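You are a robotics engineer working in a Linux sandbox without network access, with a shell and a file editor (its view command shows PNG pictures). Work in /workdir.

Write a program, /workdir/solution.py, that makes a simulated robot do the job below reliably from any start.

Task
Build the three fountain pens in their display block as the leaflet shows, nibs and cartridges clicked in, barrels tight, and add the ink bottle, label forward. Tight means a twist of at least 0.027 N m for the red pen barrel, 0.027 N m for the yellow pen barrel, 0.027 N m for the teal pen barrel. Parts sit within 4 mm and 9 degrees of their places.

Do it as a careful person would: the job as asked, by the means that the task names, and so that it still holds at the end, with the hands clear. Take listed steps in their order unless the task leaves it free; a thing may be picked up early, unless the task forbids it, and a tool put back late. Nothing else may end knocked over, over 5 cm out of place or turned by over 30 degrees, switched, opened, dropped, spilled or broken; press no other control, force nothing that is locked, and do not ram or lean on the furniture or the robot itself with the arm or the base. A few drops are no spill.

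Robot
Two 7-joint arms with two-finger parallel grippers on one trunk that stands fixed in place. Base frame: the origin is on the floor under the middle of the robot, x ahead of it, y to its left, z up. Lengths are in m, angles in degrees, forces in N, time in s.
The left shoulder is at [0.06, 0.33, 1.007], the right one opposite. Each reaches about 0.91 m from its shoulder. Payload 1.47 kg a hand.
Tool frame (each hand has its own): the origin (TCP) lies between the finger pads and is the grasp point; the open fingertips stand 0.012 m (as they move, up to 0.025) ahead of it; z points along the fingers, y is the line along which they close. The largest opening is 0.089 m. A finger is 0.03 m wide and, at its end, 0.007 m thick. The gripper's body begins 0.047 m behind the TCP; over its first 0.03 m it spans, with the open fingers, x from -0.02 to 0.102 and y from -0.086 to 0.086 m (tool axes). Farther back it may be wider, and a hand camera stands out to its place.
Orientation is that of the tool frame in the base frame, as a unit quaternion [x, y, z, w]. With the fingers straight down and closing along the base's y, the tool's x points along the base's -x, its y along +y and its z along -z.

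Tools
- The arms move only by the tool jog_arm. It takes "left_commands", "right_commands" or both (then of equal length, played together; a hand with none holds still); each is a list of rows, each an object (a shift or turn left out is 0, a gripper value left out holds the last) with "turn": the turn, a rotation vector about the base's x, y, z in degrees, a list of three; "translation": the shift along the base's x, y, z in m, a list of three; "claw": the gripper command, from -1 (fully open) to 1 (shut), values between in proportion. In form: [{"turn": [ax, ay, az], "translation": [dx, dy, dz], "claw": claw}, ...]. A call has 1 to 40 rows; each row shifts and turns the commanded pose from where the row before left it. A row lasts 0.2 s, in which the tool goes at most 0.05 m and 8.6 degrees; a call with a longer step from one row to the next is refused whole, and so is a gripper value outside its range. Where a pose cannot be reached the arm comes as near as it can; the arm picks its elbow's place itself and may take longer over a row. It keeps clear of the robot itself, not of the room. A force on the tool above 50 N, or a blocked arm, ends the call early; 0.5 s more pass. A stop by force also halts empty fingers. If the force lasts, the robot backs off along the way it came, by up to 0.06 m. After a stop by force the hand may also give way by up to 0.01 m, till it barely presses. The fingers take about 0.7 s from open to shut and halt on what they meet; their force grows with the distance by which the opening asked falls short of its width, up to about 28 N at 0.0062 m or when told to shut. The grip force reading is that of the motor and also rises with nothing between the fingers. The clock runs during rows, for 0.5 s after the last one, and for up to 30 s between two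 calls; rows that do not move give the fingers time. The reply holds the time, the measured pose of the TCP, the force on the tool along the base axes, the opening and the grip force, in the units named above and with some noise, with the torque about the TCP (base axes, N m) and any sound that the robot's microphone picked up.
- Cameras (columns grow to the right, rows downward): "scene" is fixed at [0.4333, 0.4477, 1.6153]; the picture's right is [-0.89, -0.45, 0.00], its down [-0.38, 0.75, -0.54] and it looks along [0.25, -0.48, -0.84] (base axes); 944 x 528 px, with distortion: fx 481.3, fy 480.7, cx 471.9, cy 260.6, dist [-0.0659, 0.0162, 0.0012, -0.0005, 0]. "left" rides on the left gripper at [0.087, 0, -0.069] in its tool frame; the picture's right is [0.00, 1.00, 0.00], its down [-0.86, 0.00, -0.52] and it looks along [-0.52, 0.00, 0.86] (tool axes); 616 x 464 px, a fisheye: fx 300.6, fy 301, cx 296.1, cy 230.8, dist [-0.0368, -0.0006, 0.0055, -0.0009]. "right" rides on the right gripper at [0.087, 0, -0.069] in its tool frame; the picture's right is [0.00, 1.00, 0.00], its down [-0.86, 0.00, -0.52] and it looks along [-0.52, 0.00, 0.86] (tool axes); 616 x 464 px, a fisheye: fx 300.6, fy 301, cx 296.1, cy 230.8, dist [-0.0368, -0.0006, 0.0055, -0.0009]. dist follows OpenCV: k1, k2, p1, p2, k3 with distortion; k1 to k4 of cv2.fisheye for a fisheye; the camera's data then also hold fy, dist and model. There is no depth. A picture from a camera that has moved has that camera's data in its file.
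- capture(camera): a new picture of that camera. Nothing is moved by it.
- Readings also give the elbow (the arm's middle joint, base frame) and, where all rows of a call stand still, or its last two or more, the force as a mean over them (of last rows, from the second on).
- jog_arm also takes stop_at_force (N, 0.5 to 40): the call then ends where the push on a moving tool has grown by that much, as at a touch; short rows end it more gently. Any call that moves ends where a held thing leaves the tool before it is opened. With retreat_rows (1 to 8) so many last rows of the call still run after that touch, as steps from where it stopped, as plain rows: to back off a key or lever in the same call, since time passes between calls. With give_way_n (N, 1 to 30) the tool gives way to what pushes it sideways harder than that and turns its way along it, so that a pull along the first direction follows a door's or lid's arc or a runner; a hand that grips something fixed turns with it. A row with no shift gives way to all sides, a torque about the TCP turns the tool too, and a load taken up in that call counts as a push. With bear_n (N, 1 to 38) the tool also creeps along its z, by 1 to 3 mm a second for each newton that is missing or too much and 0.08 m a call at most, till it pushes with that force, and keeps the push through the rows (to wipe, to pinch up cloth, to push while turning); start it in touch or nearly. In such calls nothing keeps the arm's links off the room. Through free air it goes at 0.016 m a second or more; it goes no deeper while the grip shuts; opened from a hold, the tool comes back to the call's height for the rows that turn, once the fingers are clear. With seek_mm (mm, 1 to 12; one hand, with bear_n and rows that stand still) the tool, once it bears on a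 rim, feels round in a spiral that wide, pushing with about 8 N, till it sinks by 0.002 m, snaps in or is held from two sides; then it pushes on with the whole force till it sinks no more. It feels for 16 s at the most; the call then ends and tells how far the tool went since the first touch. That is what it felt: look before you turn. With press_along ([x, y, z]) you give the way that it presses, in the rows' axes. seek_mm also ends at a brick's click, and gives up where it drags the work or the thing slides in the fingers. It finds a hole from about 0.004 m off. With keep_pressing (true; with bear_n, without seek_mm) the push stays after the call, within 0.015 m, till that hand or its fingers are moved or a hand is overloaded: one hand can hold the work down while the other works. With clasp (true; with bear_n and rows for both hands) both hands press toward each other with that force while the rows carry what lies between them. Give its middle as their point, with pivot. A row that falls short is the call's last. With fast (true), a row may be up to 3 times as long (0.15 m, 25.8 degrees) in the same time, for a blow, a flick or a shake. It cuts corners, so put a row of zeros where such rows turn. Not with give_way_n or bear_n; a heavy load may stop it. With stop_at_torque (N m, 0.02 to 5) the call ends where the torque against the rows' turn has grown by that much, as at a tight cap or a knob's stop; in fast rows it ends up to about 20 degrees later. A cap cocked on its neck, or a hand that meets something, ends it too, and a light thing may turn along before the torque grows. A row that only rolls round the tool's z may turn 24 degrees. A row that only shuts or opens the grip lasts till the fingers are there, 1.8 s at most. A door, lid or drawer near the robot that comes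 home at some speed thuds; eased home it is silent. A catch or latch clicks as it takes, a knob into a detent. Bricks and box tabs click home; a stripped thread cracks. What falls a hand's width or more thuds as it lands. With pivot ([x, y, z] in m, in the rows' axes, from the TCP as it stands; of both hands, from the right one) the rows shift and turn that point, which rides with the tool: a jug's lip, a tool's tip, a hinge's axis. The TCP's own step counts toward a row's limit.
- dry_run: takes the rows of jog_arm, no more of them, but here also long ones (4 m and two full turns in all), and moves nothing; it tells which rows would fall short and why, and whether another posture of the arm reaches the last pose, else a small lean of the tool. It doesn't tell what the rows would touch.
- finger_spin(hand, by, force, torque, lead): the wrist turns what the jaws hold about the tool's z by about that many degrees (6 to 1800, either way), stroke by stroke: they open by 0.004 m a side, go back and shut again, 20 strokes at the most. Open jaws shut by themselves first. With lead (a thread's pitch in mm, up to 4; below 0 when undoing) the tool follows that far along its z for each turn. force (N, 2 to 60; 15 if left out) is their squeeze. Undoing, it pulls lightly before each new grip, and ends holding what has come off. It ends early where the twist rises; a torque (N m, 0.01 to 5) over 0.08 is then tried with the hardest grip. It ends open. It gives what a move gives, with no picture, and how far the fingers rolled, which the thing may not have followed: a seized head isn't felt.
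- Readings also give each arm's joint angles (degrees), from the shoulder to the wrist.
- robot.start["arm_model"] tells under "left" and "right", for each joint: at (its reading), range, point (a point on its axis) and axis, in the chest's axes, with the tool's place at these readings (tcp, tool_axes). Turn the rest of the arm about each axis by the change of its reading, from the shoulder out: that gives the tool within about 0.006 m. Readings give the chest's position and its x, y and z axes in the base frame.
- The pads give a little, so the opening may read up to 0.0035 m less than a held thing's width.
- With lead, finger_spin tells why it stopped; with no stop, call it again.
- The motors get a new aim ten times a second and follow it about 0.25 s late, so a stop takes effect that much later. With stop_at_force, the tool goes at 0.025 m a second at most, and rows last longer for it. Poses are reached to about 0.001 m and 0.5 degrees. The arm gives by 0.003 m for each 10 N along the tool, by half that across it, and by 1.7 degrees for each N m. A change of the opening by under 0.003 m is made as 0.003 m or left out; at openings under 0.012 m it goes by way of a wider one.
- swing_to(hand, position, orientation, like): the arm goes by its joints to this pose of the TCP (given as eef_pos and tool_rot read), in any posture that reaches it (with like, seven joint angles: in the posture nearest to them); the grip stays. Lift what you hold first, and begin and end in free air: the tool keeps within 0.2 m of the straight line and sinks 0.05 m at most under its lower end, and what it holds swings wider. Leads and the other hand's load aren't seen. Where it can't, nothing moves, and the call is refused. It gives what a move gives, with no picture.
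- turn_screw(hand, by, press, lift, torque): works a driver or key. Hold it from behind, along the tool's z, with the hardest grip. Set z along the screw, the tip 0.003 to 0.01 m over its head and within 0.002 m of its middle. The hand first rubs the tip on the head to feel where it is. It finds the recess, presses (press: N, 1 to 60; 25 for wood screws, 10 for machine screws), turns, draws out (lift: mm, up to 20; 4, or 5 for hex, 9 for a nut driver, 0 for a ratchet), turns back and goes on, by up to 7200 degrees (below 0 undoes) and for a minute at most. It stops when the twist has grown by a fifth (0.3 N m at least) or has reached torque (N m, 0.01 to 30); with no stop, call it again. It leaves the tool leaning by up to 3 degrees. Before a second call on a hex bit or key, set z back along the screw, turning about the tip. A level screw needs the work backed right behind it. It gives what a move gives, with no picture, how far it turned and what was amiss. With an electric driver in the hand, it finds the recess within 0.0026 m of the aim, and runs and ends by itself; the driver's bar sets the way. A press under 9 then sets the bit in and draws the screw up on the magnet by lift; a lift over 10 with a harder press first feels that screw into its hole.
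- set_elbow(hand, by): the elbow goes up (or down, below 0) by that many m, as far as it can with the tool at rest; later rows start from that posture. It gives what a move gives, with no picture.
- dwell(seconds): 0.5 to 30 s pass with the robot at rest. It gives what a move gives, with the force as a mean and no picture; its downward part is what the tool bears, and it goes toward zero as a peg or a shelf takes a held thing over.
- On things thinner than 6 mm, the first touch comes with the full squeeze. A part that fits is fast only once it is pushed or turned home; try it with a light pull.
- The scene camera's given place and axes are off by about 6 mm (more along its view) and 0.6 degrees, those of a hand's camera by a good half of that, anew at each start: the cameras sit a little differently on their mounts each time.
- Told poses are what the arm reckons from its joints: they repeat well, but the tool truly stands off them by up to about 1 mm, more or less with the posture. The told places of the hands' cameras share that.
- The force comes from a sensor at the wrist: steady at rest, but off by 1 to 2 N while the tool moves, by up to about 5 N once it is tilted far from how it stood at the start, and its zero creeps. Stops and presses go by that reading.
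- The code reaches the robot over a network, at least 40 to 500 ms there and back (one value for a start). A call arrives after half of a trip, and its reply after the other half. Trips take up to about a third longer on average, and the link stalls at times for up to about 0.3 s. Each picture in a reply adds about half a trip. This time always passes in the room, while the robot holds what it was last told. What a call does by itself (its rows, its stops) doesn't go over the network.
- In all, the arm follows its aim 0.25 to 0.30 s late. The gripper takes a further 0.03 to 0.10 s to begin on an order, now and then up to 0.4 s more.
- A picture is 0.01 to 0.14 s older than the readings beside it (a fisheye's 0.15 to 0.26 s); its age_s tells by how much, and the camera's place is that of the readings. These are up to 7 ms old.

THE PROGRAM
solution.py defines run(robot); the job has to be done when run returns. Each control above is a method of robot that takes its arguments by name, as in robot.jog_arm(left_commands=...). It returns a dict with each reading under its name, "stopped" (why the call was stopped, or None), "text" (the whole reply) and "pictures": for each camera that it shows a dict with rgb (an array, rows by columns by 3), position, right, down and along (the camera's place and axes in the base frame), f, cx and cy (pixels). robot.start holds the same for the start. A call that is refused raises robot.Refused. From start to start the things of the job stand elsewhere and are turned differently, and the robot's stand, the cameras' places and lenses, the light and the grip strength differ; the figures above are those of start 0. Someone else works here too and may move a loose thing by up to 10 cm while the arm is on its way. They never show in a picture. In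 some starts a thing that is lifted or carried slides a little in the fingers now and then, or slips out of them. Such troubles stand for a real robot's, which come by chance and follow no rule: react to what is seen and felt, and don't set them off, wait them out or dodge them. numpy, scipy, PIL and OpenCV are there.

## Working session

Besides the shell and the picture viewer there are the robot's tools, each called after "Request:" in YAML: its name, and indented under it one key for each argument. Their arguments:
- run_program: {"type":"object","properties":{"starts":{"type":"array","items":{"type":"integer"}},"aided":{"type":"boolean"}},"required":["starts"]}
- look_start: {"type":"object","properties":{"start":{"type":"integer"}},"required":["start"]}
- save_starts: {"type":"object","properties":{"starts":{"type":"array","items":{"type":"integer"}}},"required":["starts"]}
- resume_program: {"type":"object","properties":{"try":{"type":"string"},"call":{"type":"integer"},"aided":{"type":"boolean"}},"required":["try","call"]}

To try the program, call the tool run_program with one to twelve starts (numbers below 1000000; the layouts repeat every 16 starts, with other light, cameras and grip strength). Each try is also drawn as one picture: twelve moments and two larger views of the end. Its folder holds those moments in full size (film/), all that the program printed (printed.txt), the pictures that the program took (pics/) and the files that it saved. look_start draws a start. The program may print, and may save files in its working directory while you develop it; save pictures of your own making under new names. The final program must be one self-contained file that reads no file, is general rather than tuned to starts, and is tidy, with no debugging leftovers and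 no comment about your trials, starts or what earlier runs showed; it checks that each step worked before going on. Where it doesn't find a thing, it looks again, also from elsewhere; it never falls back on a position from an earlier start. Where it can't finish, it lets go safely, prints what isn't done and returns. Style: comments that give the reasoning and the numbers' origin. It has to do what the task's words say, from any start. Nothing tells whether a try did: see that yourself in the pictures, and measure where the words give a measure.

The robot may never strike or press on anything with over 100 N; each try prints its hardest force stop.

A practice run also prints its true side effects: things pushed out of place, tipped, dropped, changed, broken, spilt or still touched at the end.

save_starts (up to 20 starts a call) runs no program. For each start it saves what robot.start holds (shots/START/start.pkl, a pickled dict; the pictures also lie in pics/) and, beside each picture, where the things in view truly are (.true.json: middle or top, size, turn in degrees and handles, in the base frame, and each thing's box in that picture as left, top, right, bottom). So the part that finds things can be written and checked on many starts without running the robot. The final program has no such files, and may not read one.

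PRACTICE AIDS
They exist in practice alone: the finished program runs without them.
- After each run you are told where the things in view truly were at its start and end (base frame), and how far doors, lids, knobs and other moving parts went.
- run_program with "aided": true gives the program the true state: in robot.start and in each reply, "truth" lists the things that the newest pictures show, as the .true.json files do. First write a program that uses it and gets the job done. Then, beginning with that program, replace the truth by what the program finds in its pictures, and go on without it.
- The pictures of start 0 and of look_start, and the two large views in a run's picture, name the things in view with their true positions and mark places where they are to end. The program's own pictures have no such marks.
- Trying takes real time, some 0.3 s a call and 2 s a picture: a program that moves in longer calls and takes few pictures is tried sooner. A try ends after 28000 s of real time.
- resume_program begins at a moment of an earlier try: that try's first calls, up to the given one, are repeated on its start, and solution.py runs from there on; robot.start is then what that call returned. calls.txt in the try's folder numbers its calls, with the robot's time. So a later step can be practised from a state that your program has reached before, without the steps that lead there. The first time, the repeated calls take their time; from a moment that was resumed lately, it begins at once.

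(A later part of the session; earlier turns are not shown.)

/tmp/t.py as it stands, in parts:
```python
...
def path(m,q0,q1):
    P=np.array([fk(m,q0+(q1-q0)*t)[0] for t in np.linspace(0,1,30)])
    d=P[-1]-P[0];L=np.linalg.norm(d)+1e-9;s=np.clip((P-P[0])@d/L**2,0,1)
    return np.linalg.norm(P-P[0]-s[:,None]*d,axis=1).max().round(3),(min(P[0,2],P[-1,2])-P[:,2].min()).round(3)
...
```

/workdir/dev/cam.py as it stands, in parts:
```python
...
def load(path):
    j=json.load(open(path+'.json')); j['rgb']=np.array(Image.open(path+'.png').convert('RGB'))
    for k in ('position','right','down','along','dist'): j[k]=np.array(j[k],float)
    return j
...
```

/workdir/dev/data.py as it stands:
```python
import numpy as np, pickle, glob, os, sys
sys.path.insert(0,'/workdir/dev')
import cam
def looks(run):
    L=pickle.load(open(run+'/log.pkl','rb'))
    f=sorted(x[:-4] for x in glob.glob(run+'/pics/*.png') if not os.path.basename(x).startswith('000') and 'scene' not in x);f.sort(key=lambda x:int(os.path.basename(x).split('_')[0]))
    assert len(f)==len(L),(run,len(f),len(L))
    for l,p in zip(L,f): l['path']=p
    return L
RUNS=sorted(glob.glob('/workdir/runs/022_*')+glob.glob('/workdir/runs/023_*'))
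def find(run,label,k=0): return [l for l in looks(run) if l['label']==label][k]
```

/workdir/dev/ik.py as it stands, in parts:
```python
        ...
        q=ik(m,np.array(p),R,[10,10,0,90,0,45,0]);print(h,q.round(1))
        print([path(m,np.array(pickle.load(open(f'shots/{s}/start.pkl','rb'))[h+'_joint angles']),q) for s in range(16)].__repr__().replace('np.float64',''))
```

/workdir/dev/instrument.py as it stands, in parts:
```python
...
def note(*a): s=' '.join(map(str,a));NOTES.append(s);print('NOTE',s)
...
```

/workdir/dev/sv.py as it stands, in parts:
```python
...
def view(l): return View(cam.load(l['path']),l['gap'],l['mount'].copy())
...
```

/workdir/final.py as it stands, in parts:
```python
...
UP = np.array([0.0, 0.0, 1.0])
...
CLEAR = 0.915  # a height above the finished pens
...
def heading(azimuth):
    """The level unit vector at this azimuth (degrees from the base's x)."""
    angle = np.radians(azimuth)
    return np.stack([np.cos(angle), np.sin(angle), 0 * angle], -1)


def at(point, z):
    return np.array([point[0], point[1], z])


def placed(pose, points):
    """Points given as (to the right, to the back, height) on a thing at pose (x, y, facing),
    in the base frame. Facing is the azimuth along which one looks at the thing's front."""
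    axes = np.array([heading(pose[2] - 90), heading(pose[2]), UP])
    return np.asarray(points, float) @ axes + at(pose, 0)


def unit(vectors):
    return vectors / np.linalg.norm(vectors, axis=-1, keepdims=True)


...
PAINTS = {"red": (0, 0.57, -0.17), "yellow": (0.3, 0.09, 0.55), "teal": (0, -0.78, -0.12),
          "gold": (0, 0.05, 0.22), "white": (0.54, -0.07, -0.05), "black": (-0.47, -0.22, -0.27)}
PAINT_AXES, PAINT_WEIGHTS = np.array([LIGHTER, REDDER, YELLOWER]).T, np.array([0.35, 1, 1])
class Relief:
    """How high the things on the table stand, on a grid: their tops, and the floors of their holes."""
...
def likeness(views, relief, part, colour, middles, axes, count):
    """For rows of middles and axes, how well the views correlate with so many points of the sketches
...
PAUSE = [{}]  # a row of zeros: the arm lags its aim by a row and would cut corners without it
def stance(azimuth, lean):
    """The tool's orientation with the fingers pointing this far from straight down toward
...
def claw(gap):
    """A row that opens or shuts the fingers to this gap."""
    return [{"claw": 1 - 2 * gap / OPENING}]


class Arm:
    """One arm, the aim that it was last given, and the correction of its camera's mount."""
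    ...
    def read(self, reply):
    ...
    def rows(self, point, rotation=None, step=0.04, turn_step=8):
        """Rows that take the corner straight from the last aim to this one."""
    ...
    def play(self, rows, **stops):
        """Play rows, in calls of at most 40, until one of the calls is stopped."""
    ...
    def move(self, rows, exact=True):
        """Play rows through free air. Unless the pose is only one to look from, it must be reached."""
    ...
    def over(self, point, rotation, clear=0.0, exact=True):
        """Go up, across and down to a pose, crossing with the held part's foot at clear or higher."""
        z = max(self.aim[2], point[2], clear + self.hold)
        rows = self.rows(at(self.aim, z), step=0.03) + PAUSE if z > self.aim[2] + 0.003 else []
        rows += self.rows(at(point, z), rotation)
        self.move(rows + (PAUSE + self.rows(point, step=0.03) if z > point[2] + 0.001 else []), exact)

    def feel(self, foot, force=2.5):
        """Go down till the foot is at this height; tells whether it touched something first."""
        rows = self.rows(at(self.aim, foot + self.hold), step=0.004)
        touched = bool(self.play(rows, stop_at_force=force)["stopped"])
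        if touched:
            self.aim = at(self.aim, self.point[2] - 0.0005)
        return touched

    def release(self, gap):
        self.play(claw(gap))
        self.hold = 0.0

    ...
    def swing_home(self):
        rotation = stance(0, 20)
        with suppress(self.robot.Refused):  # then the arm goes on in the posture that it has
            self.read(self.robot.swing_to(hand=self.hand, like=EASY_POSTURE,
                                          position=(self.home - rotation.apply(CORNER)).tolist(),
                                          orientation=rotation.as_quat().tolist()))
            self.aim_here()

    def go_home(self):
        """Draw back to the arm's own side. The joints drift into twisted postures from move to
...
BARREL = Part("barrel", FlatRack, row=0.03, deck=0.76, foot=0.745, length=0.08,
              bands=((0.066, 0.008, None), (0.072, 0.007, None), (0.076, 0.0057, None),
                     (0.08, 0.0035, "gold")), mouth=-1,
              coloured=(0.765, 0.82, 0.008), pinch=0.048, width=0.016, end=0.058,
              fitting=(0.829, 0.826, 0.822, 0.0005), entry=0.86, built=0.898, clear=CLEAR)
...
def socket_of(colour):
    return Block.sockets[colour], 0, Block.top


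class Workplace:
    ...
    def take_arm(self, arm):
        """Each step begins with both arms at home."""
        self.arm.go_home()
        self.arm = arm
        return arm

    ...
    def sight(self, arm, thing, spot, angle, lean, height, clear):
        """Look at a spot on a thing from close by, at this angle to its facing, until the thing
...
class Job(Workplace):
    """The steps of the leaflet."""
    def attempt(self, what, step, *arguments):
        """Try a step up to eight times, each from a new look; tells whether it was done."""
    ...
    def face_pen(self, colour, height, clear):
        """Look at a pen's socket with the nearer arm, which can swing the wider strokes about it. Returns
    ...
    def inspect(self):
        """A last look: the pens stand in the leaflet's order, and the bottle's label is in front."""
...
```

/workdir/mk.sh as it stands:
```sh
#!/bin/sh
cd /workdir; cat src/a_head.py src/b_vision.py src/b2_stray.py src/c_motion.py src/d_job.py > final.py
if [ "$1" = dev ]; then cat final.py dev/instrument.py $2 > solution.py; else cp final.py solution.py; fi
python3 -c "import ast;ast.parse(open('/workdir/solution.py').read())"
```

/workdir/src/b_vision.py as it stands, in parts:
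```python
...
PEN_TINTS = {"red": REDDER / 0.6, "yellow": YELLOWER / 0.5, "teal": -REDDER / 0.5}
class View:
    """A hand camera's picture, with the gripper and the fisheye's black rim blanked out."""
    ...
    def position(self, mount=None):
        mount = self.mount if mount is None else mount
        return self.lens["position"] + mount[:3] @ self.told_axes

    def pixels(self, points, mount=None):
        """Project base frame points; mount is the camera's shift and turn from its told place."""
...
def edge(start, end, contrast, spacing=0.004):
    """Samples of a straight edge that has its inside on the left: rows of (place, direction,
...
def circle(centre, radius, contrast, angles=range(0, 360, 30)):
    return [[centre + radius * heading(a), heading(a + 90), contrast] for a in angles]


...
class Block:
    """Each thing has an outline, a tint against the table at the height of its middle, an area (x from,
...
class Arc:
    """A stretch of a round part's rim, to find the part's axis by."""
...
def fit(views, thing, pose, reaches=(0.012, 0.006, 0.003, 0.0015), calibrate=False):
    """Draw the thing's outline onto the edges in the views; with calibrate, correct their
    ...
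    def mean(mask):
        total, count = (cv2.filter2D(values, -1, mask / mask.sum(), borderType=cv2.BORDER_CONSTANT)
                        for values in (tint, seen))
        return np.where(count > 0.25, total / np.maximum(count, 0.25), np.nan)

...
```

View /tmp/a.png

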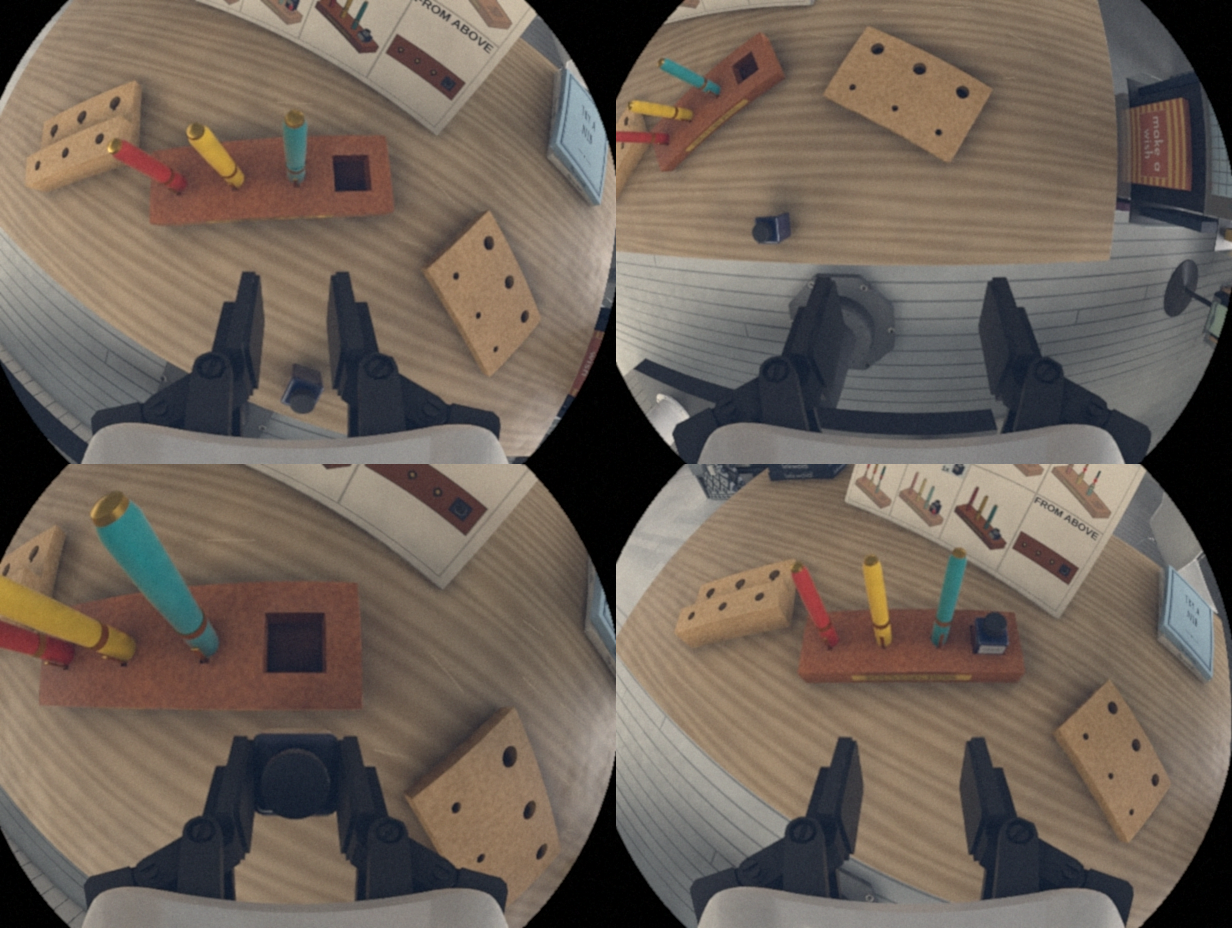

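```bash
cd /workdir; cat > dev/t44.py <<'E'
exec(open('/workdir/dev/sv.py').read())
from PIL import Image
ims=[]
for n in (481,530,540,548):
    v=View(cam.load('runs/054_start99/pics/%s_right'%n),0.03,np.zeros(6))
    p,s=fit([v],Block,np.array([0.739,0.003,27.]));im=cv2.resize(v.lens['rgb'],None,fx=2,fy=2,interpolation=cv2.INTER_CUBIC)
    for c in Block.sockets:
        for z in (0.772,0.812,0.86,0.903 if n==481 and c=='teal' else 0.898):
            q=v.pixels(at(placed(p,socket_of(c)),z));cv2.circle(im,tuple(((q+.5)*2).astype(int)),2,(255,255,255),-1)
    x=int(np.clip(v.pixels(at(placed(p,socket_of('yellow')),0.85))[0]*2-300,0,600));ims.append(im[40:440,x:x+600])
Image.fromarray(np.vstack([np.hstack(ims[:2]),np.hstack(ims[2:])])).save('/tmp/a.png')
E
python3 dev/t44.py
```

```text
(no output)
```

View /tmp/a.png

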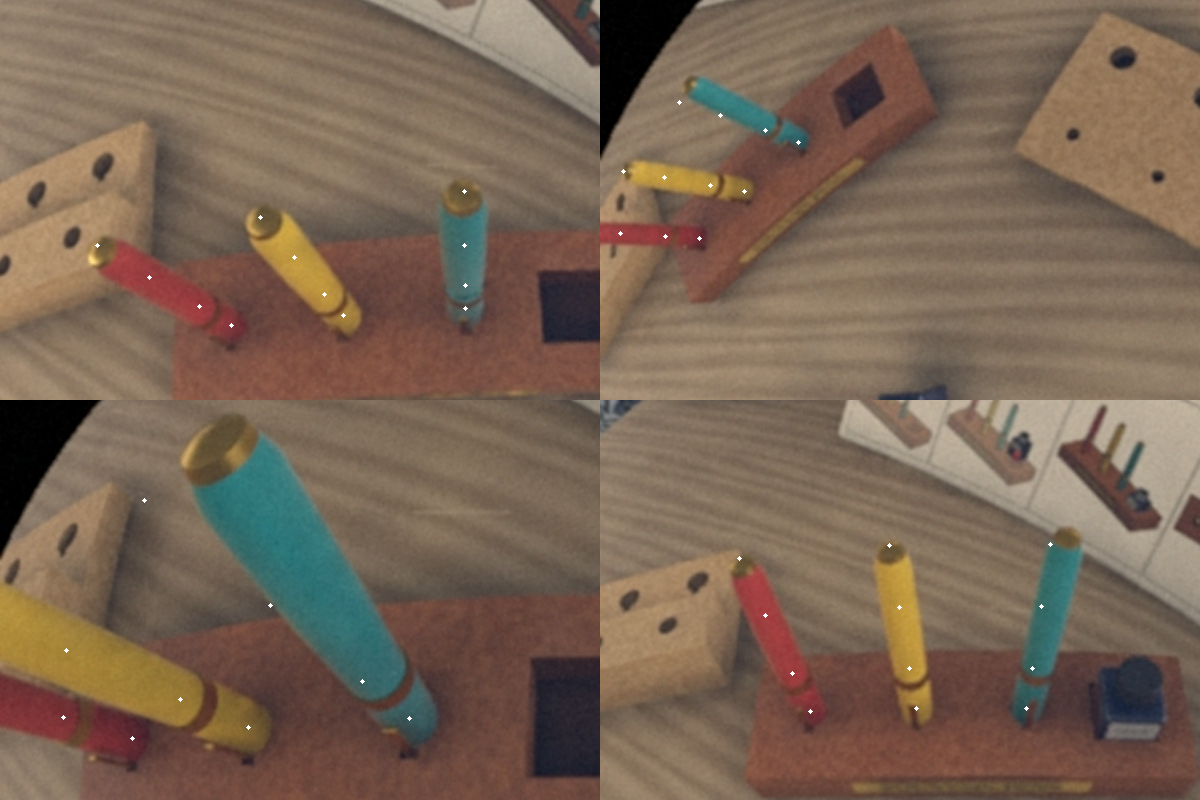

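```bash
cd /workdir; cp -r src src_v7; cp final.py final_v7.py; cat > dev/x12.py <<'E'
# resumed at the end of a try: repeat last strokes, old and new ending, and tell the lean
def _screw(arm, axis, azimuth, half, lean, new, share):
    asked=BARREL.width-0.0032;point=axis-0.005*UP
    arm.move(arm.rows(point, stance(azimuth - half + 2*half*share, lean)))
    arm.play(claw(asked) + arm.rows(point - 0.0004 * UP, stance(azimuth - half, lean)) + 3 * PAUSE)
    wound=arm.twist;sq=arm.squeeze
    arm.play(claw(0.028) + 3 * PAUSE);tw=wound-arm.twist
    if new:
        arm.move(arm.rows(arm.aim, stance(azimuth + half - 4, lean)))
        arm.play(claw(asked) + 3 * PAUSE + arm.rows(arm.aim, stance(azimuth + half, lean)) + PAUSE)
    else:
        arm.play(claw(asked) + 3 * PAUSE + arm.rows(arm.aim, stance(azimuth - half + 4, lean)) + PAUSE)
    arm.release(0.028)
    return tw,sq
def _off(c):
    b=TR['pen display block'];x=TR[c+' pen barrel'];d=np.array(x['centre'])-placed((*b['centre'][:2],b['yaw']+90),socket_of(c))
    return '%.0f/t%d/y%d'%(np.hypot(*d[:2])*1000,x['tilt'],TR[c+' pen cap']['yaw']-b['yaw'])
def _run(robot):
    job=Job(robot)
    job.read_colours=lambda *a:None
    _so=Arm.stand_off
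    Arm.stand_off=lambda s,t,a,l,h,c:_so(s,t,a,l,max(h,0.915),0.915)
    for arm in (job.left, job.right): arm.swing_home()
    for rack in (SteppedRack, FlatRack): job.attempt(rack.name, job.survey, rack)
    for c in Block.sockets:
        out=[_off(c)]
        for k in range(8):
            arm, axis, azimuth, half, lean = job.face_pen(c, 0.866, CLEAR)
            if k: out.append(('N' if (k-1)%2 else 'o')+_off(c))
            arm.release(0.04);arm.over(at(axis, CLEAR), stance(azimuth, lean));arm.feel(axis[2], force=4);arm.release(0.028)
            r=_screw(arm,axis,azimuth,half,lean,k%2,(1,1,.75,.75,.5,.5,1,1)[k])
            arm.move(arm.rows(at(axis, arm.aim[2]), stance(azimuth, lean)))
        job.face_pen(c, 0.866, CLEAR);out.append('N'+_off(c))
        note(c,half,np.round(r,3),*out)
    job.take_arm(job.right);job.inspect();job.arm.go_home()
E
./mk.sh dev dev/x12.py; tail -2 runs/054_start99/calls.txt
```

```text
492 1048.4 s jog_arm
493 1051.6 s swing_to
```

Request:
resume_program:
  try: "054_start99"
  call: 493
  aided: true

```text
start 99: the program ran to its end; ended at 1933 s after 441 calls; force stops 0; side effects: none; picture: runs/055_start99/film.png
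truly, at the start (base frame, m): pen display block middle [0.739, 0.003, 0.756], turned -63.0 degrees; red pen cap middle [0.726, 0.285, 0.775], turned -57.0 degrees; yellow pen cap middle [0.759, 0.235, 0.775], turned -57.0 degrees; teal pen cap middle [0.694, 0.335, 0.775], turned -57.0 degrees; square ink bottle middle [0.555, -0.118, 0.77], turned -89.0 degrees; red nib unit middle [0.707, 0.201, 0.785], turned -57.0 degrees; red ink cartridge middle [0.67, -0.33, 0.769], turned -120.0 degrees; red pen barrel middle [0.752, -0.308, 0.785], turned -120.0 degrees; yellow nib unit middle [0.642, 0.302, 0.785], turned -57.0 degrees; yellow ink cartridge middle [0.7, -0.278, 0.769], turned -120.0 degrees; yellow pen barrel middle [0.722, -0.36, 0.785], turned -120.0 degrees; teal nib unit middle [0.674, 0.252, 0.785], turned -57.0 degrees; teal ink cartridge middle [0.729, -0.226, 0.769], turned -120.0 degrees; teal pen barrel middle [0.781, -0.256, 0.785], turned -120.0 degrees; pen parts rack middle [0.726, -0.293, 0.75], turned -120.0 degrees; pen parts rack middle [0.702, 0.269, 0.765], turned -57.0 degrees
truly, at the end (base frame, m): pen display block middle [0.739, 0.003, 0.756], turned -63.0 degrees; red pen cap middle [0.697, 0.083, 0.781], turned -63.0 degrees; yellow pen cap middle [0.724, 0.029, 0.781], turned -63.0 degrees; teal pen cap middle [0.75, -0.025, 0.781], turned -63.0 degrees; square ink bottle middle [0.777, -0.074, 0.78], turned -63.0 degrees; red nib unit middle [0.699, 0.083, 0.808], turned -62.0 degrees; red pen barrel middle [0.699, 0.083, 0.858], turned -86.0 degrees; yellow nib unit middle [0.725, 0.029, 0.808], turned -65.0 degrees; yellow pen barrel middle [0.725, 0.029, 0.858], turned -88.0 degrees; teal nib unit middle [0.752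, -0.025, 0.808], turned -61.0 degrees; teal pen barrel middle [0.752, -0.025, 0.858], turned -98.0 degrees; pen parts rack middle [0.702, 0.27, 0.765], turned -57.0 degrees; pen parts rack middle [0.726, -0.294, 0.75], turned -120.0 degrees
red 48 [0.05 8.6 ] 1/t0/y0 o0/t0/y1 N0/t0/y-1 o1/t0/y-3 N1/t0/y0 o1/t0/y-1 N1/t0/y-1 o0/t0/y-3 N1/t0/y0
yellow 48 [0.071 8.1  ] 1/t0/y-2 o1/t0/y0 N1/t0/y2 o0/t0/y-3 N1/t0/y-1 o1/t0/y-3 N1/t0/y0 o1/t0/y-3 N1/t0/y0
teal 48 [-0.001  6.4  ] 1/t0/y1 o0/t0/y-2 N1/t0/y0 o2/t0/y1 N0/t0/y0 o1/t0/y-2 N0/t0/y-1 o1/t0/y1 N1/t0/y0 go_home r 1930.0 p [ 0.5543 -0.3002  0.9949] foot 0.9949 e [-0.7 -0.2 -0.1] F [0.2, -0.5, 0.2] M [0.
```

```bash
cd /workdir; python3 - <<'E'
s=open('dev/x12.py').read()
s=s[:s.index("    for c in Block.sockets:")]+'''    def over_pen(c):
        arm, axis, azimuth, half, lean = job.face_pen(c, 0.861, CLEAR)
        arm.release(0.04);arm.over(at(axis, CLEAR), stance(azimuth, lean));arm.feel(axis[2], force=4);arm.release(0.028)
        return arm, axis, azimuth, half, lean
    def last_look(): job.take_arm(job.right);job.sight(job.right, Block, (0, 0, Block.top), 0, 50, 0.92, CLEAR);return [_off(c) for c in Block.sockets]
    for d in (45,-45,135,-135,0):
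        for c in Block.sockets:
            arm, axis, azimuth, half, lean = over_pen(c)
            arm.play(claw(0.012));arm.play(arm.rows(arm.aim+0.009*heading(job.poses[Block][2]+d),step=0.003)+PAUSE);arm.release(0.028)
        out=last_look()
        for c,o in zip(Block.sockets,out):
            if '/t0' not in o:
                arm, axis, azimuth, half, lean = over_pen(c)
                for side in (-half,half):
                    arm.move(arm.rows(axis,stance(azimuth+side,lean)));arm.play(claw(0.0128)+claw(0.028))
                arm.move(arm.rows(axis, stance(azimuth, lean)))
        note(d,*out,'->',*last_look())
    job.arm.go_home()
'''
open('dev/x13.py','w').write(s)
E
./mk.sh dev dev/x13.py
```

```text
(no output)
```

Request:
resume_program:
  try: "054_start99"
  call: 493
  aided: true

```text
start 99: the program ran to its end; ended at 1765 s after 392 calls; force stops 0; side effects: none; picture: runs/056_start99/film.png
truly, at the start (base frame, m): pen display block middle [0.739, 0.003, 0.756], turned -63.0 degrees; red pen cap middle [0.726, 0.285, 0.775], turned -57.0 degrees; yellow pen cap middle [0.759, 0.235, 0.775], turned -57.0 degrees; teal pen cap middle [0.694, 0.335, 0.775], turned -57.0 degrees; square ink bottle middle [0.555, -0.118, 0.77], turned -89.0 degrees; red nib unit middle [0.707, 0.201, 0.785], turned -57.0 degrees; red ink cartridge middle [0.67, -0.33, 0.769], turned -120.0 degrees; red pen barrel middle [0.752, -0.308, 0.785], turned -120.0 degrees; yellow nib unit middle [0.642, 0.302, 0.785], turned -57.0 degrees; yellow ink cartridge middle [0.7, -0.278, 0.769], turned -120.0 degrees; yellow pen barrel middle [0.722, -0.36, 0.785], turned -120.0 degrees; teal nib unit middle [0.674, 0.252, 0.785],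 turned -57.0 degrees; teal ink cartridge middle [0.729, -0.226, 0.769], turned -120.0 degrees; teal pen barrel middle [0.781, -0.256, 0.785], turned -120.0 degrees; pen parts rack middle [0.726, -0.293, 0.75], turned -120.0 degrees; pen parts rack middle [0.702, 0.269, 0.765], turned -57.0 degrees
truly, at the end (base frame, m): pen display block middle [0.739, 0.003, 0.756], turned -63.0 degrees; red pen cap middle [0.696, 0.082, 0.781], turned -66.0 degrees; yellow pen cap middle [0.724, 0.028, 0.781], turned -65.0 degrees; teal pen cap middle [0.75, -0.025, 0.781], turned -67.0 degrees; square ink bottle middle [0.777, -0.074, 0.78], turned -63.0 degrees; red nib unit middle [0.698, 0.083, 0.808], turned -65.0 degrees; red pen barrel middle [0.698, 0.083, 0.858], turned -89.0 degrees; yellow nib unit middle [0.725, 0.029, 0.808], turned -68.0 degrees; yellow pen barrel middle [0.725, 0.029, 0.858], turned -91.0 degrees; teal nib unit middle [0.752, -0.025, 0.808], turned -64.0 degrees; teal pen barrel middle [0.752, -0.025, 0.858], turned -101.0 degrees; pen parts rack middle [0.702, 0.27, 0.765], turned -57.0 degrees; pen parts rack middle [0.726, -0.294, 0.75], turned -120.0 degrees
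45 7/t5/y0 7/t5/y-3 2/t0/y3 -> 1/t0/y0 1/t0/y-2 1/t0/y3
-45 9/t6/y0 2/t0/y-2 5/t3/y-1 -> 0/t0/y1 2/t0/y-2 1/t0/y-1
135 1/t0/y-1 1/t0/y-2 0/t0/y-3 -> 1/t0/y-1 1/t0/y-2 0/t0/y-3
-135 0/t0/y-2 1/t0/y-3 9/t4/y-1 -> 0/t0/y-2 1/t0/y-3 1/t0/y-2
0 9/t6/y-2 8/t5/y-2 8/t5/y-3 -> 0/t0/y-3 1/t0/y-2 1/t0/y-4 go_home r 1764.7 p [ 0.5554 -0.2995  0.9946] foot 0.9946 e [ 0.4  0.5 -0.4] F [0.3, -0.4, -0.3] M [0
```

```bash
cd /workdir; cat > dev/t45.py <<'E'
exec(open('/workdir/dev/sv.py').read())
def lean_of(view, pose, colour):
    middles = np.mgrid[-12:12.1:1, -12:12.1:1, 108:109].reshape(3, -1).T / 1000
    foot = at(placed(pose, socket_of(colour)), Block.floor)
    scores = likeness([view], Relief({}), BARREL, colour, foot + middles, unit(middles), 400)
    return middles[scores.argmax(), :2], scores.max()
E=[]
for r in sorted(glob.glob('/workdir/runs/05[056]_*')+glob.glob('/workdir/runs/049_*')+glob.glob('/workdir/runs/037_*')):
    for l in looks(r):
        if l['label'].endswith(('last_look/sight','inspect/sight')):
            v=view(l);b=l['truth']['pen display block'];s=''
            for c in Block.sockets:
                t=l['truth'][c+' pen barrel'];d=(np.array(t['centre'])-placed((*b['centre'][:2],b['yaw']+90),socket_of(c)))[:2]*1000
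                o,sc=lean_of(v,l['pose'],c);s+='  %s true %.1f est %.1f (%.2f)'%(c[0],np.hypot(*d),np.hypot(*o)*1000,sc)
                if np.hypot(*d)<15: E.append(o*1000-d)
            print(os.path.basename(r),s)
print(np.mean(E,0),np.std(E,0))
E
python3 dev/t45.py
```

```text
037_start49   r true 0.7 est 3.6 (0.73)  y true 0.7 est 2.2 (0.71)  t true 1.3 est 4.1 (0.75)
037_start55   r true 0.3 est 4.1 (0.73)  y true 0.8 est 2.0 (0.72)  t true 0.8 est 4.1 (0.75)
037_start56   r true 0.5 est 2.2 (0.74)  y true 0.9 est 2.2 (0.75)  t true 0.5 est 3.6 (0.78)
037_start64   r true 2.3 est 3.6 (0.71)  y true 1.1 est 3.2 (0.70)  t true 0.9 est 3.2 (0.74)
037_start65   r true 1.1 est 3.2 (0.73)  y true 0.8 est 2.0 (0.71)  t true 1.4 est 4.1 (0.76)
037_start66   r true 1.1 est 2.8 (0.74)  y true 0.8 est 2.2 (0.74)  t true 0.2 est 3.6 (0.78)
037_start68   r true 0.8 est 3.6 (0.73)  y true 0.2 est 2.2 (0.75)  t true 1.9 est 4.0 (0.78)
049_start2   r true 0.3 est 2.8 (0.74)  y true 1.0 est 2.8 (0.74)  t true 0.2 est 3.2 (0.77)
049_start8   r true 1.9 est 3.6 (0.74)  y true 0.9 est 2.8 (0.74)  t true 1.3 est 3.6 (0.78)
050_start10   r true 1.7 est 2.0 (0.72)  y true 0.2 est 1.4 (0.72)  t true 0.2 est 1.0 (0.75)
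050_start10   r true 1.7 est 2.0 (0.72)  y true 0.2 est 1.4 (0.71)  t true 0.2 est 1.0 (0.75)
050_start10   r true 1.7 est 2.0 (0.72)  y true 0.2 est 1.4 (0.70)  t true 0.2 est 1.0 (0.76)
050_start10   r true 1.7 est 2.0 (0.72)  y true 0.2 est 1.4 (0.71)  t true 0.2 est 1.0 (0.75)
050_start10   r true 1.7 est 2.0 (0.72)  y true 0.2 est 1.4 (0.71)  t true 0.2 est 1.0 (0.75)
050_start10   r true 1.7 est 2.0 (0.73)  y true 0.2 est 2.2 (0.71)  t true 0.2 est 1.0 (0.75)
050_start10   r true 1.7 est 2.0 (0.72)  y true 0.2 est 1.4 (0.71)  t true 0.2 est 1.0 (0.75)
050_start10   r true 1.7 est 2.0 (0.72)  y true 0.2 est 1.4 (0.71)  t true 0.2 est 1.0 (0.75)
050_start11   r true 0.7 est 1.4 (0.71)  y true 0.6 est 3.2 (0.70)  t true 0.4 est 1.0 (0.73)
050_start11   r true 0.7 est 1.0 (0.71)  y true 0.6 est 2.2 (0.71)  t true 0.4 est 1.0 (0.73)
050_start11   r true 0.7 est 1.4 (0.72)  y true 0.6 est 3.2 (0.70)  t true 0.4 est 1.0 (0.73)
050_start11   r true 0.7 est 1.4 (0.71)  y true 0.6 est 2.2 (0.71)  t true 0.4 est 1.0 (0.72)
050_start11   r true 0.7 est 1.0 (0.71)  y true 0.6 est 2.2 (0.72)  t true 0.4 est 1.0 (0.72)
050_start11   r true 0.7 est 1.4 (0.72)  y true 0.6 est 3.2 (0.71)  t true 0.4 est 1.0 (0.72)
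050_start11   r true 0.7 est 1.0 (0.70)  y true 0.6 est 3.2 (0.71)  t true 0.4 est 1.0 (0.72)
050_start11   r true 0.7 est 1.0 (0.71)  y true 0.6 est 3.2 (0.71)  t true 0.4 est 1.0 (0.73)
050_start3   r true 0.2 est 2.2 (0.73)  y true 0.7 est 2.2 (0.74)  t true 2.1 est 1.0 (0.75)
050_start3   r true 0.2 est 2.2 (0.73)  y true 0.7 est 2.2 (0.73)  t true 2.1 est 1.0 (0.76)
050_start3   r true 0.2 est 2.2 (0.74)  y true 0.7 est 2.2 (0.73)  t true 2.1 est 1.0 (0.75)
050_start3   r true 0.2 est 1.0 (0.73)  y true 0.7 est 2.2 (0.73)  t true 2.1 est 1.0 (0.75)
050_start3   r true 0.2 est 2.2 (0.73)  y true 0.7 est 2.2 (0.73)  t true 2.1 est 1.0 (0.76)
050_start3   r true 0.2 est 2.2 (0.73)  y true 0.7 est 2.2 (0.74)  t true 2.1 est 1.0 (0.75)
050_start3   r true 0.2 est 2.2 (0.73)  y true 0.7 est 2.2 (0.74)  t true 2.1 est 1.0 (0.76)
050_start3   r true 0.2 est 2.2 (0.73)  y true 0.7 est 2.2 (0.74)  t true 2.1 est 1.0 (0.75)
050_start8   r true 0.5 est 1.4 (0.73)  y true 1.0 est 2.2 (0.74)  t true 0.5 est 1.0 (0.76)
050_start8   r true 0.5 est 2.2 (0.72)  y true 1.0 est 1.4 (0.75)  t true 0.5 est 0.0 (0.76)
050_start8   r true 0.5 est 2.2 (0.72)  y true 1.0 est 1.4 (0.75)  t true 0.5 est 0.0 (0.76)
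050_start8   r true 0.5 est 1.0 (0.73)  y true 1.0 est 1.4 (0.74)  t true 0.5 est 1.0 (0.76)
050_start8   r true 0.5 est 2.2 (0.72)  y true 1.0 est 1.4 (0.75)  t true 0.5 est 1.0 (0.76)
050_start8   r true 0.5 est 2.2 (0.73)  y true 1.0 est 1.4 (0.75)  t true 0.5 est 1.0 (0.76)
050_start8   r true 0.5 est 2.2 (0.73)  y true 1.0 est 1.4 (0.74)  t true 0.5 est 1.0 (0.76)
050_start8   r true 0.5 est 1.0 (0.73)  y true 1.0 est 1.4 (0.75)  t true 0.5 est 1.0 (0.76)
050_start9   r true 1.3 est 1.4 (0.71)  y true 1.0 est 1.0 (0.73)  t true 0.4 est 0.0 (0.75)
050_start9   r true 1.3 est 1.4 (0.70)  y true 1.0 est 1.4 (0.72)  t true 0.4 est 0.0 (0.76)
050_start9   r true 1.3 est 1.4 (0.71)  y true 1.0 est 1.0 (0.72)  t true 0.4 est 0.0 (0.76)
050_start9   r true 1.3 est 1.4 (0.70)  y true 1.0 est 1.4 (0.72)  t true 0.4 est 0.0 (0.76)
050_start9   r true 1.3 est 1.0 (0.69)  y true 1.0 est 1.0 (0.73)  t true 0.4 est 0.0 (0.76)
050_start9   r true 1.3 est 1.0 (0.70)  y true 1.0 est 1.0 (0.74)  t true 0.4 est 0.0 (0.76)
050_start9   r true 1.3 est 1.4 (0.70)  y true 1.0 est 1.0 (0.73)  t true 0.4 est 0.0 (0.76)
050_start9   r true 1.3 est 1.4 (0.70)  y true 1.0 est 1.0 (0.72)  t true 0.4 est 0.0 (0.76)
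055_start99   r true 0.9 est 2.8 (0.74)  y true 0.8 est 3.6 (0.75)  t true 1.4 est 3.6 (0.78)
056_start99   r true 7.4 est 5.0 (0.76)  y true 6.8 est 5.0 (0.75)  t true 2.1 est 4.5 (0.78)
056_start99   r true 1.2 est 4.2 (0.74)  y true 0.8 est 2.2 (0.75)  t true 1.4 est 4.5 (0.77)
056_start99   r true 1.2 est 4.2 (0.74)  y true 0.8 est 2.2 (0.75)  t true 1.4 est 4.5 (0.77)
056_start99   r true 9.1 est 7.2 (0.74)  y true 1.6 est 3.2 (0.75)  t true 4.9 est 4.0 (0.78)
056_start99   r true 0.2 est 3.6 (0.74)  y true 1.6 est 3.2 (0.75)  t true 0.7 est 3.2 (0.78)
056_start99   r true 0.9 est 2.8 (0.74)  y true 1.0 est 1.4 (0.74)  t true 0.5 est 2.2 (0.78)
056_start99   r true 0.9 est 3.6 (0.74)  y true 1.0 est 2.8 (0.74)  t true 0.5 est 2.2 (0.78)
056_start99   r true 0.2 est 3.6 (0.74)  y true 0.8 est 2.2 (0.75)  t true 8.7 est 8.9 (0.78)
056_start99   r true 0.2 est 2.8 (0.74)  y true 0.8 est 2.2 (0.75)  t true 0.7 est 3.2 (0.78)
056_start99   r true 9.0 est 5.0 (0.76)  y true 8.5 est 7.8 (0.75)  t true 7.9 est 5.4 (0.77)
056_start99   r true 0.2 est 3.6 (0.73)  y true 0.8 est 2.2 (0.75)  t true 1.4 est 4.5 (0.77)
[-0.107 -0.318] [1.797 1.117]
```

```bash
cd /workdir; cat > dev/t46.py <<'E'
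exec(open('/workdir/dev/sv.py').read())
from PIL import Image
D=[]
for r in sorted(sum((glob.glob('/workdir/runs/%s_*'%p) for p in('032','037','049','055','056')),[])):
    for l in looks(r):
        if l['label'].endswith(('last_look/sight','inspect/sight')):
            v=view(l);b=l['truth']['pen display block']
            for c in Block.sockets:
                t=l['truth'][c+' pen barrel'];d=(np.array(t['centre'])-placed((*b['centre'][:2],b['yaw']+90),socket_of(c)))[:2]*1000
                if np.hypot(*d)<15: D.append((v,l['pose'],c,d,t['tilt'],os.path.basename(r)))
def top(v,pose,c,z,r,angles,reaches=(0.004,0.002,0.0015)):
    axis=placed(pose,socket_of(c));x,y,_=axis-v.position()
    p,s=fit([v],Arc(z,r,-PEN_TINTS[c],angles),at(axis,np.degrees(np.arctan2(y,x))),reaches)
    return (p-axis)[:2]*1000,s,p
if __name__=='__main__':
  for z,r,an in ((0.894,0.006,range(195,346,10)),(0.894,0.0065,range(195,346,10)),(0.892,0.0065,range(195,346,10)),(0.892,0.0065,range(180,361,10))):
    R=[top(v,p,c,z,r,an) for v,p,c,*_ in D]
    for c in Block.sockets:
        q=[(o-d[3],s,np.hypot(*o),np.array([(o-d[3])@heading(p[2]+k)[:2] for k in(-90,0)])) for (o,s,p),d in zip(R,D) if d[2]==c and not d[4]]
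        e=np.array([x[3] for x in q]);print(z,r,c,len(q),'bias',e.mean(0).round(1),'sd',e.std(0).round(1),'sup',np.sort([x[1] for x in q])[:3].round(2),'max off',np.sort([x[2] for x in q])[-3:].round(1))
    print('   leaning',[(d[2][0],round(np.hypot(*d[3])),round(np.hypot(*o),1),round(s,2)) for (o,s,p),d in zip(R,D) if d[4]])
  ims=[]
  for (v,pose,c,d,t,_),(o,s,p) in list(zip(D,R))[::4][:30]:
    q=v.pixels(at(placed(pose,socket_of(c)),0.894)).astype(int);im=cv2.resize(np.pad(v.lens['rgb'],((20,20),(20,20),(0,0)))[q[1]:q[1]+40,q[0]:q[0]+40],None,fx=3,fy=3,interpolation=cv2.INTER_CUBIC)
    for k in v.pixels(placed(p,[x[0] for x in Arc(z,r,UP,an).samples])): cv2.circle(im,tuple(((k-q+20.5)*3).astype(int)),0,(255,255,255),-1)
    ims.append(im)
  ims+=[0*ims[0]]*(-len(ims)%10)
  Image.fromarray(np.vstack([np.hstack(ims[k:k+10]) for k in range(0,len(ims),10)])).save('/tmp/a.png')
E
python3 dev/t46.py | sed 's/np.float64//g'
```

```text
0.894 0.006 red 27 bias [-0.4  0.5] sd [0.8 0.7] sup [0.62 0.69 0.69] max off [1.6 1.7 2. ]
0.894 0.006 yellow 28 bias [-1.   1.2] sd [1.  1.4] sup [0.   0.31 0.44] max off [2.6 2.7 3. ]
0.894 0.006 teal 27 bias [0.1 0.5] sd [0.7 0.6] sup [0.81 0.88 0.88] max off [1.3 1.5 1.7]
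   leaning [('r', 7, (0.0), 0), ('y', 7, (0.0), 0), ('r', 9, (0.0), 0), ('t', 5, (6.3), (0.94)), ('t', 9, (0.0), 0), ('r', 9, (0.0), 0), ('y', 8, (0.0), 0), ('t', 8, (0.0), 0)]
0.894 0.0065 red 27 bias [-0.4  1.1] sd [0.9 0.7] sup [0.62 0.62 0.62] max off [1.9 2.  2.5]
0.894 0.0065 yellow 28 bias [-1.2  1.6] sd [1.1 1.5] sup [0.   0.31 0.38] max off [3.2 3.3 3.6]
0.894 0.0065 teal 27 bias [0. 1.] sd [0.7 0.6] sup [0.75 0.75 0.75] max off [1.2 1.2 1.8]
   leaning [('r', 7, (0.0), 0), ('y', 7, (0.0), 0), ('r', 9, (0.0), 0), ('t', 5, (6.5), (0.75)), ('t', 9, (9.8), (0.75)), ('r', 9, (0.0), 0), ('y', 8, (0.0), 0), ('t', 8, (0.0), 0)]
0.892 0.0065 red 27 bias [-0.4  3.2] sd [0.9 0.7] sup [0.56 0.62 0.62] max off [3.6 3.6 4.6]
0.892 0.0065 yellow 28 bias [-1.1  3.4] sd [1.2 1.6] sup [0.   0.38 0.38] max off [4.4 5.  5.5]
0.892 0.0065 teal 27 bias [0. 3.] sd [0.7 0.6] sup [0.75 0.75 0.75] max off [3.1 3.2 3.8]
   leaning [('r', 7, (0.0), 0), ('y', 7, (0.0), 0), ('r', 9, (0.0), 0), ('t', 5, (7.8), (0.75)), ('t', 9, (9.1), (0.81)), ('r', 9, (0.0), 0), ('y', 8, (0.0), 0), ('t', 8, (0.0), 0)]
0.892 0.0065 red 27 bias [-0.5  3.2] sd [0.8 0.7] sup [0.53 0.53 0.53] max off [3.6 3.6 4.6]
0.892 0.0065 yellow 28 bias [-1.2  3.4] sd [1.2 1.7] sup [0.   0.26 0.26] max off [4.4 5.  5.5]
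0.892 0.0065 teal 27 bias [0. 3.] sd [0.7 0.6] sup [0.63 0.63 0.63] max off [3.1 3.2 3.8]
   leaning [('r', 7, (0.0), 0), ('y', 7, (0.0), 0), ('r', 9, (3.4), (0.21)), ('t', 5, (7.8), (0.68)), ('t', 9, (8.9), (0.63)), ('r', 9, (0.0), 0), ('y', 8, (0.0), 0), ('t', 8, (0.0), 0)]
```

View /tmp/a.png

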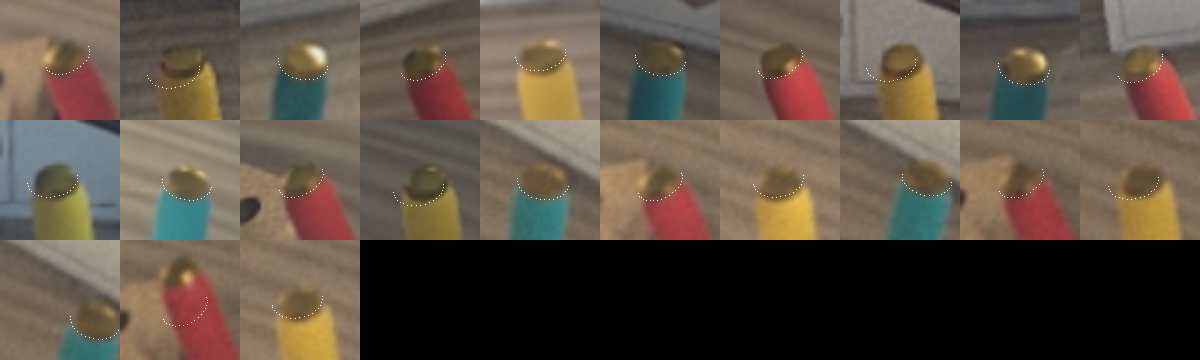

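```bash
cd /workdir; cat > dev/t47.py <<'E'
__name__='x';exec(open('/workdir/dev/t46.py').read())
def top(v,pose,c,z,r,angles,mode):
    axis=placed(pose,socket_of(c));x,y,_=axis-v.position()
    step=np.subtract(PAINTS['gold'],PAINTS[c]);con=PAINT_AXES@step/(step@step)
    a=Arc(z,r,con,angles)
    if mode: a.samples+=edge((0.008,0,0.865),(0.008,0,0.884),PEN_TINTS[c],0.002)+edge((-0.008,0,0.884),(-0.008,0,0.865),PEN_TINTS[c],0.002)
    p,s=fit([v],a,at(axis,np.degrees(np.arctan2(y,x))),(0.004,0.002,0.0015))
    return (p-axis)[:2]*1000,s,p
for z,r,an,m in ((0.894,0.0057,range(195,346,10),0),(0.894,0.0057,range(210,331,10),0),(0.894,0.0057,range(210,331,5),1)):
    R=[top(v,p,c,z,r,an,m) for v,p,c,*_ in D]
    for c in Block.sockets:
        q=[(o-d[3],s,np.hypot(*o),np.array([(o-d[3])@heading(p[2]+k)[:2] for k in(-90,0)])) for (o,s,p),d in zip(R,D) if d[2]==c and not d[4]]
        e=np.array([x[3] for x in q]);print(m,c,len(q),'bias',e.mean(0).round(1),'sd',e.std(0).round(1),'sup',np.sort([x[1] for x in q])[:3].round(2),'max off',np.sort([x[2] for x in q])[-3:].round(1))
    print('   leaning',[(d[2][0],round(np.hypot(*d[3])),round(np.hypot(*o),1),round(s,2)) for (o,s,p),d in zip(R,D) if d[4]])
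E
python3 dev/t47.py | sed 's/np.float64//g'
```

```text
0 red 27 bias [-0.3  0.2] sd [0.9 0.7] sup [0.75 0.75 0.81] max off [1.6 1.6 1.7]
0 yellow 28 bias [-0.3  0.3] sd [0.8 0.6] sup [0.88 0.88 0.88] max off [1.4 1.5 1.8]
0 teal 27 bias [0.1 0.2] sd [0.7 0.6] sup [0.81 0.88 0.94] max off [1.4 1.7 2. ]
   leaning [('r', 7, (0.0), 0), ('y', 7, (0.0), 0), ('r', 9, (2.4), (0.25)), ('t', 5, (6.2), (1.0)), ('t', 9, (0.0), 0), ('r', 9, (0.0), 0), ('y', 8, (0.0), 0), ('t', 8, (0.0), 0)]
0 red 27 bias [-0.3  0.2] sd [0.9 0.7] sup [0.92 0.92 0.92] max off [1.6 1.6 1.7]
0 yellow 28 bias [-0.3  0.3] sd [0.8 0.6] sup [1. 1. 1.] max off [1.3 1.4 1.8]
0 teal 27 bias [0.1 0.2] sd [0.7 0.6] sup [1. 1. 1.] max off [1.4 1.7 2. ]
   leaning [('r', 7, (0.0), 0), ('y', 7, (0.0), 0), ('r', 9, (0.0), 0), ('t', 5, (6.2), (1.0)), ('t', 9, (0.0), 0), ('r', 9, (0.0), 0), ('y', 8, (0.0), 0), ('t', 8, (0.0), 0)]
1 red 27 bias [-0.3  0.2] sd [0.9 0.7] sup [0.67 0.74 0.74] max off [1.5 1.7 1.7]
1 yellow 28 bias [-0.3  0.3] sd [0.8 0.6] sup [0.77 0.77 0.77] max off [1.4 1.4 1.8]
1 teal 27 bias [0.  0.2] sd [0.7 0.6] sup [0.7  0.72 0.74] max off [1.4 1.7 2. ]
   leaning [('r', 7, (11.0), (0.72)), ('y', 7, (11.0), (0.77)), ('r', 9, (2.0), (0.07)), ('t', 5, (6.1), (0.79)), ('t', 9, (0.0), 0), ('r', 9, (13.0), (0.79)), ('y', 8, (13.1), (0.79)), ('t', 8, (11.9), (0.79))]
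```

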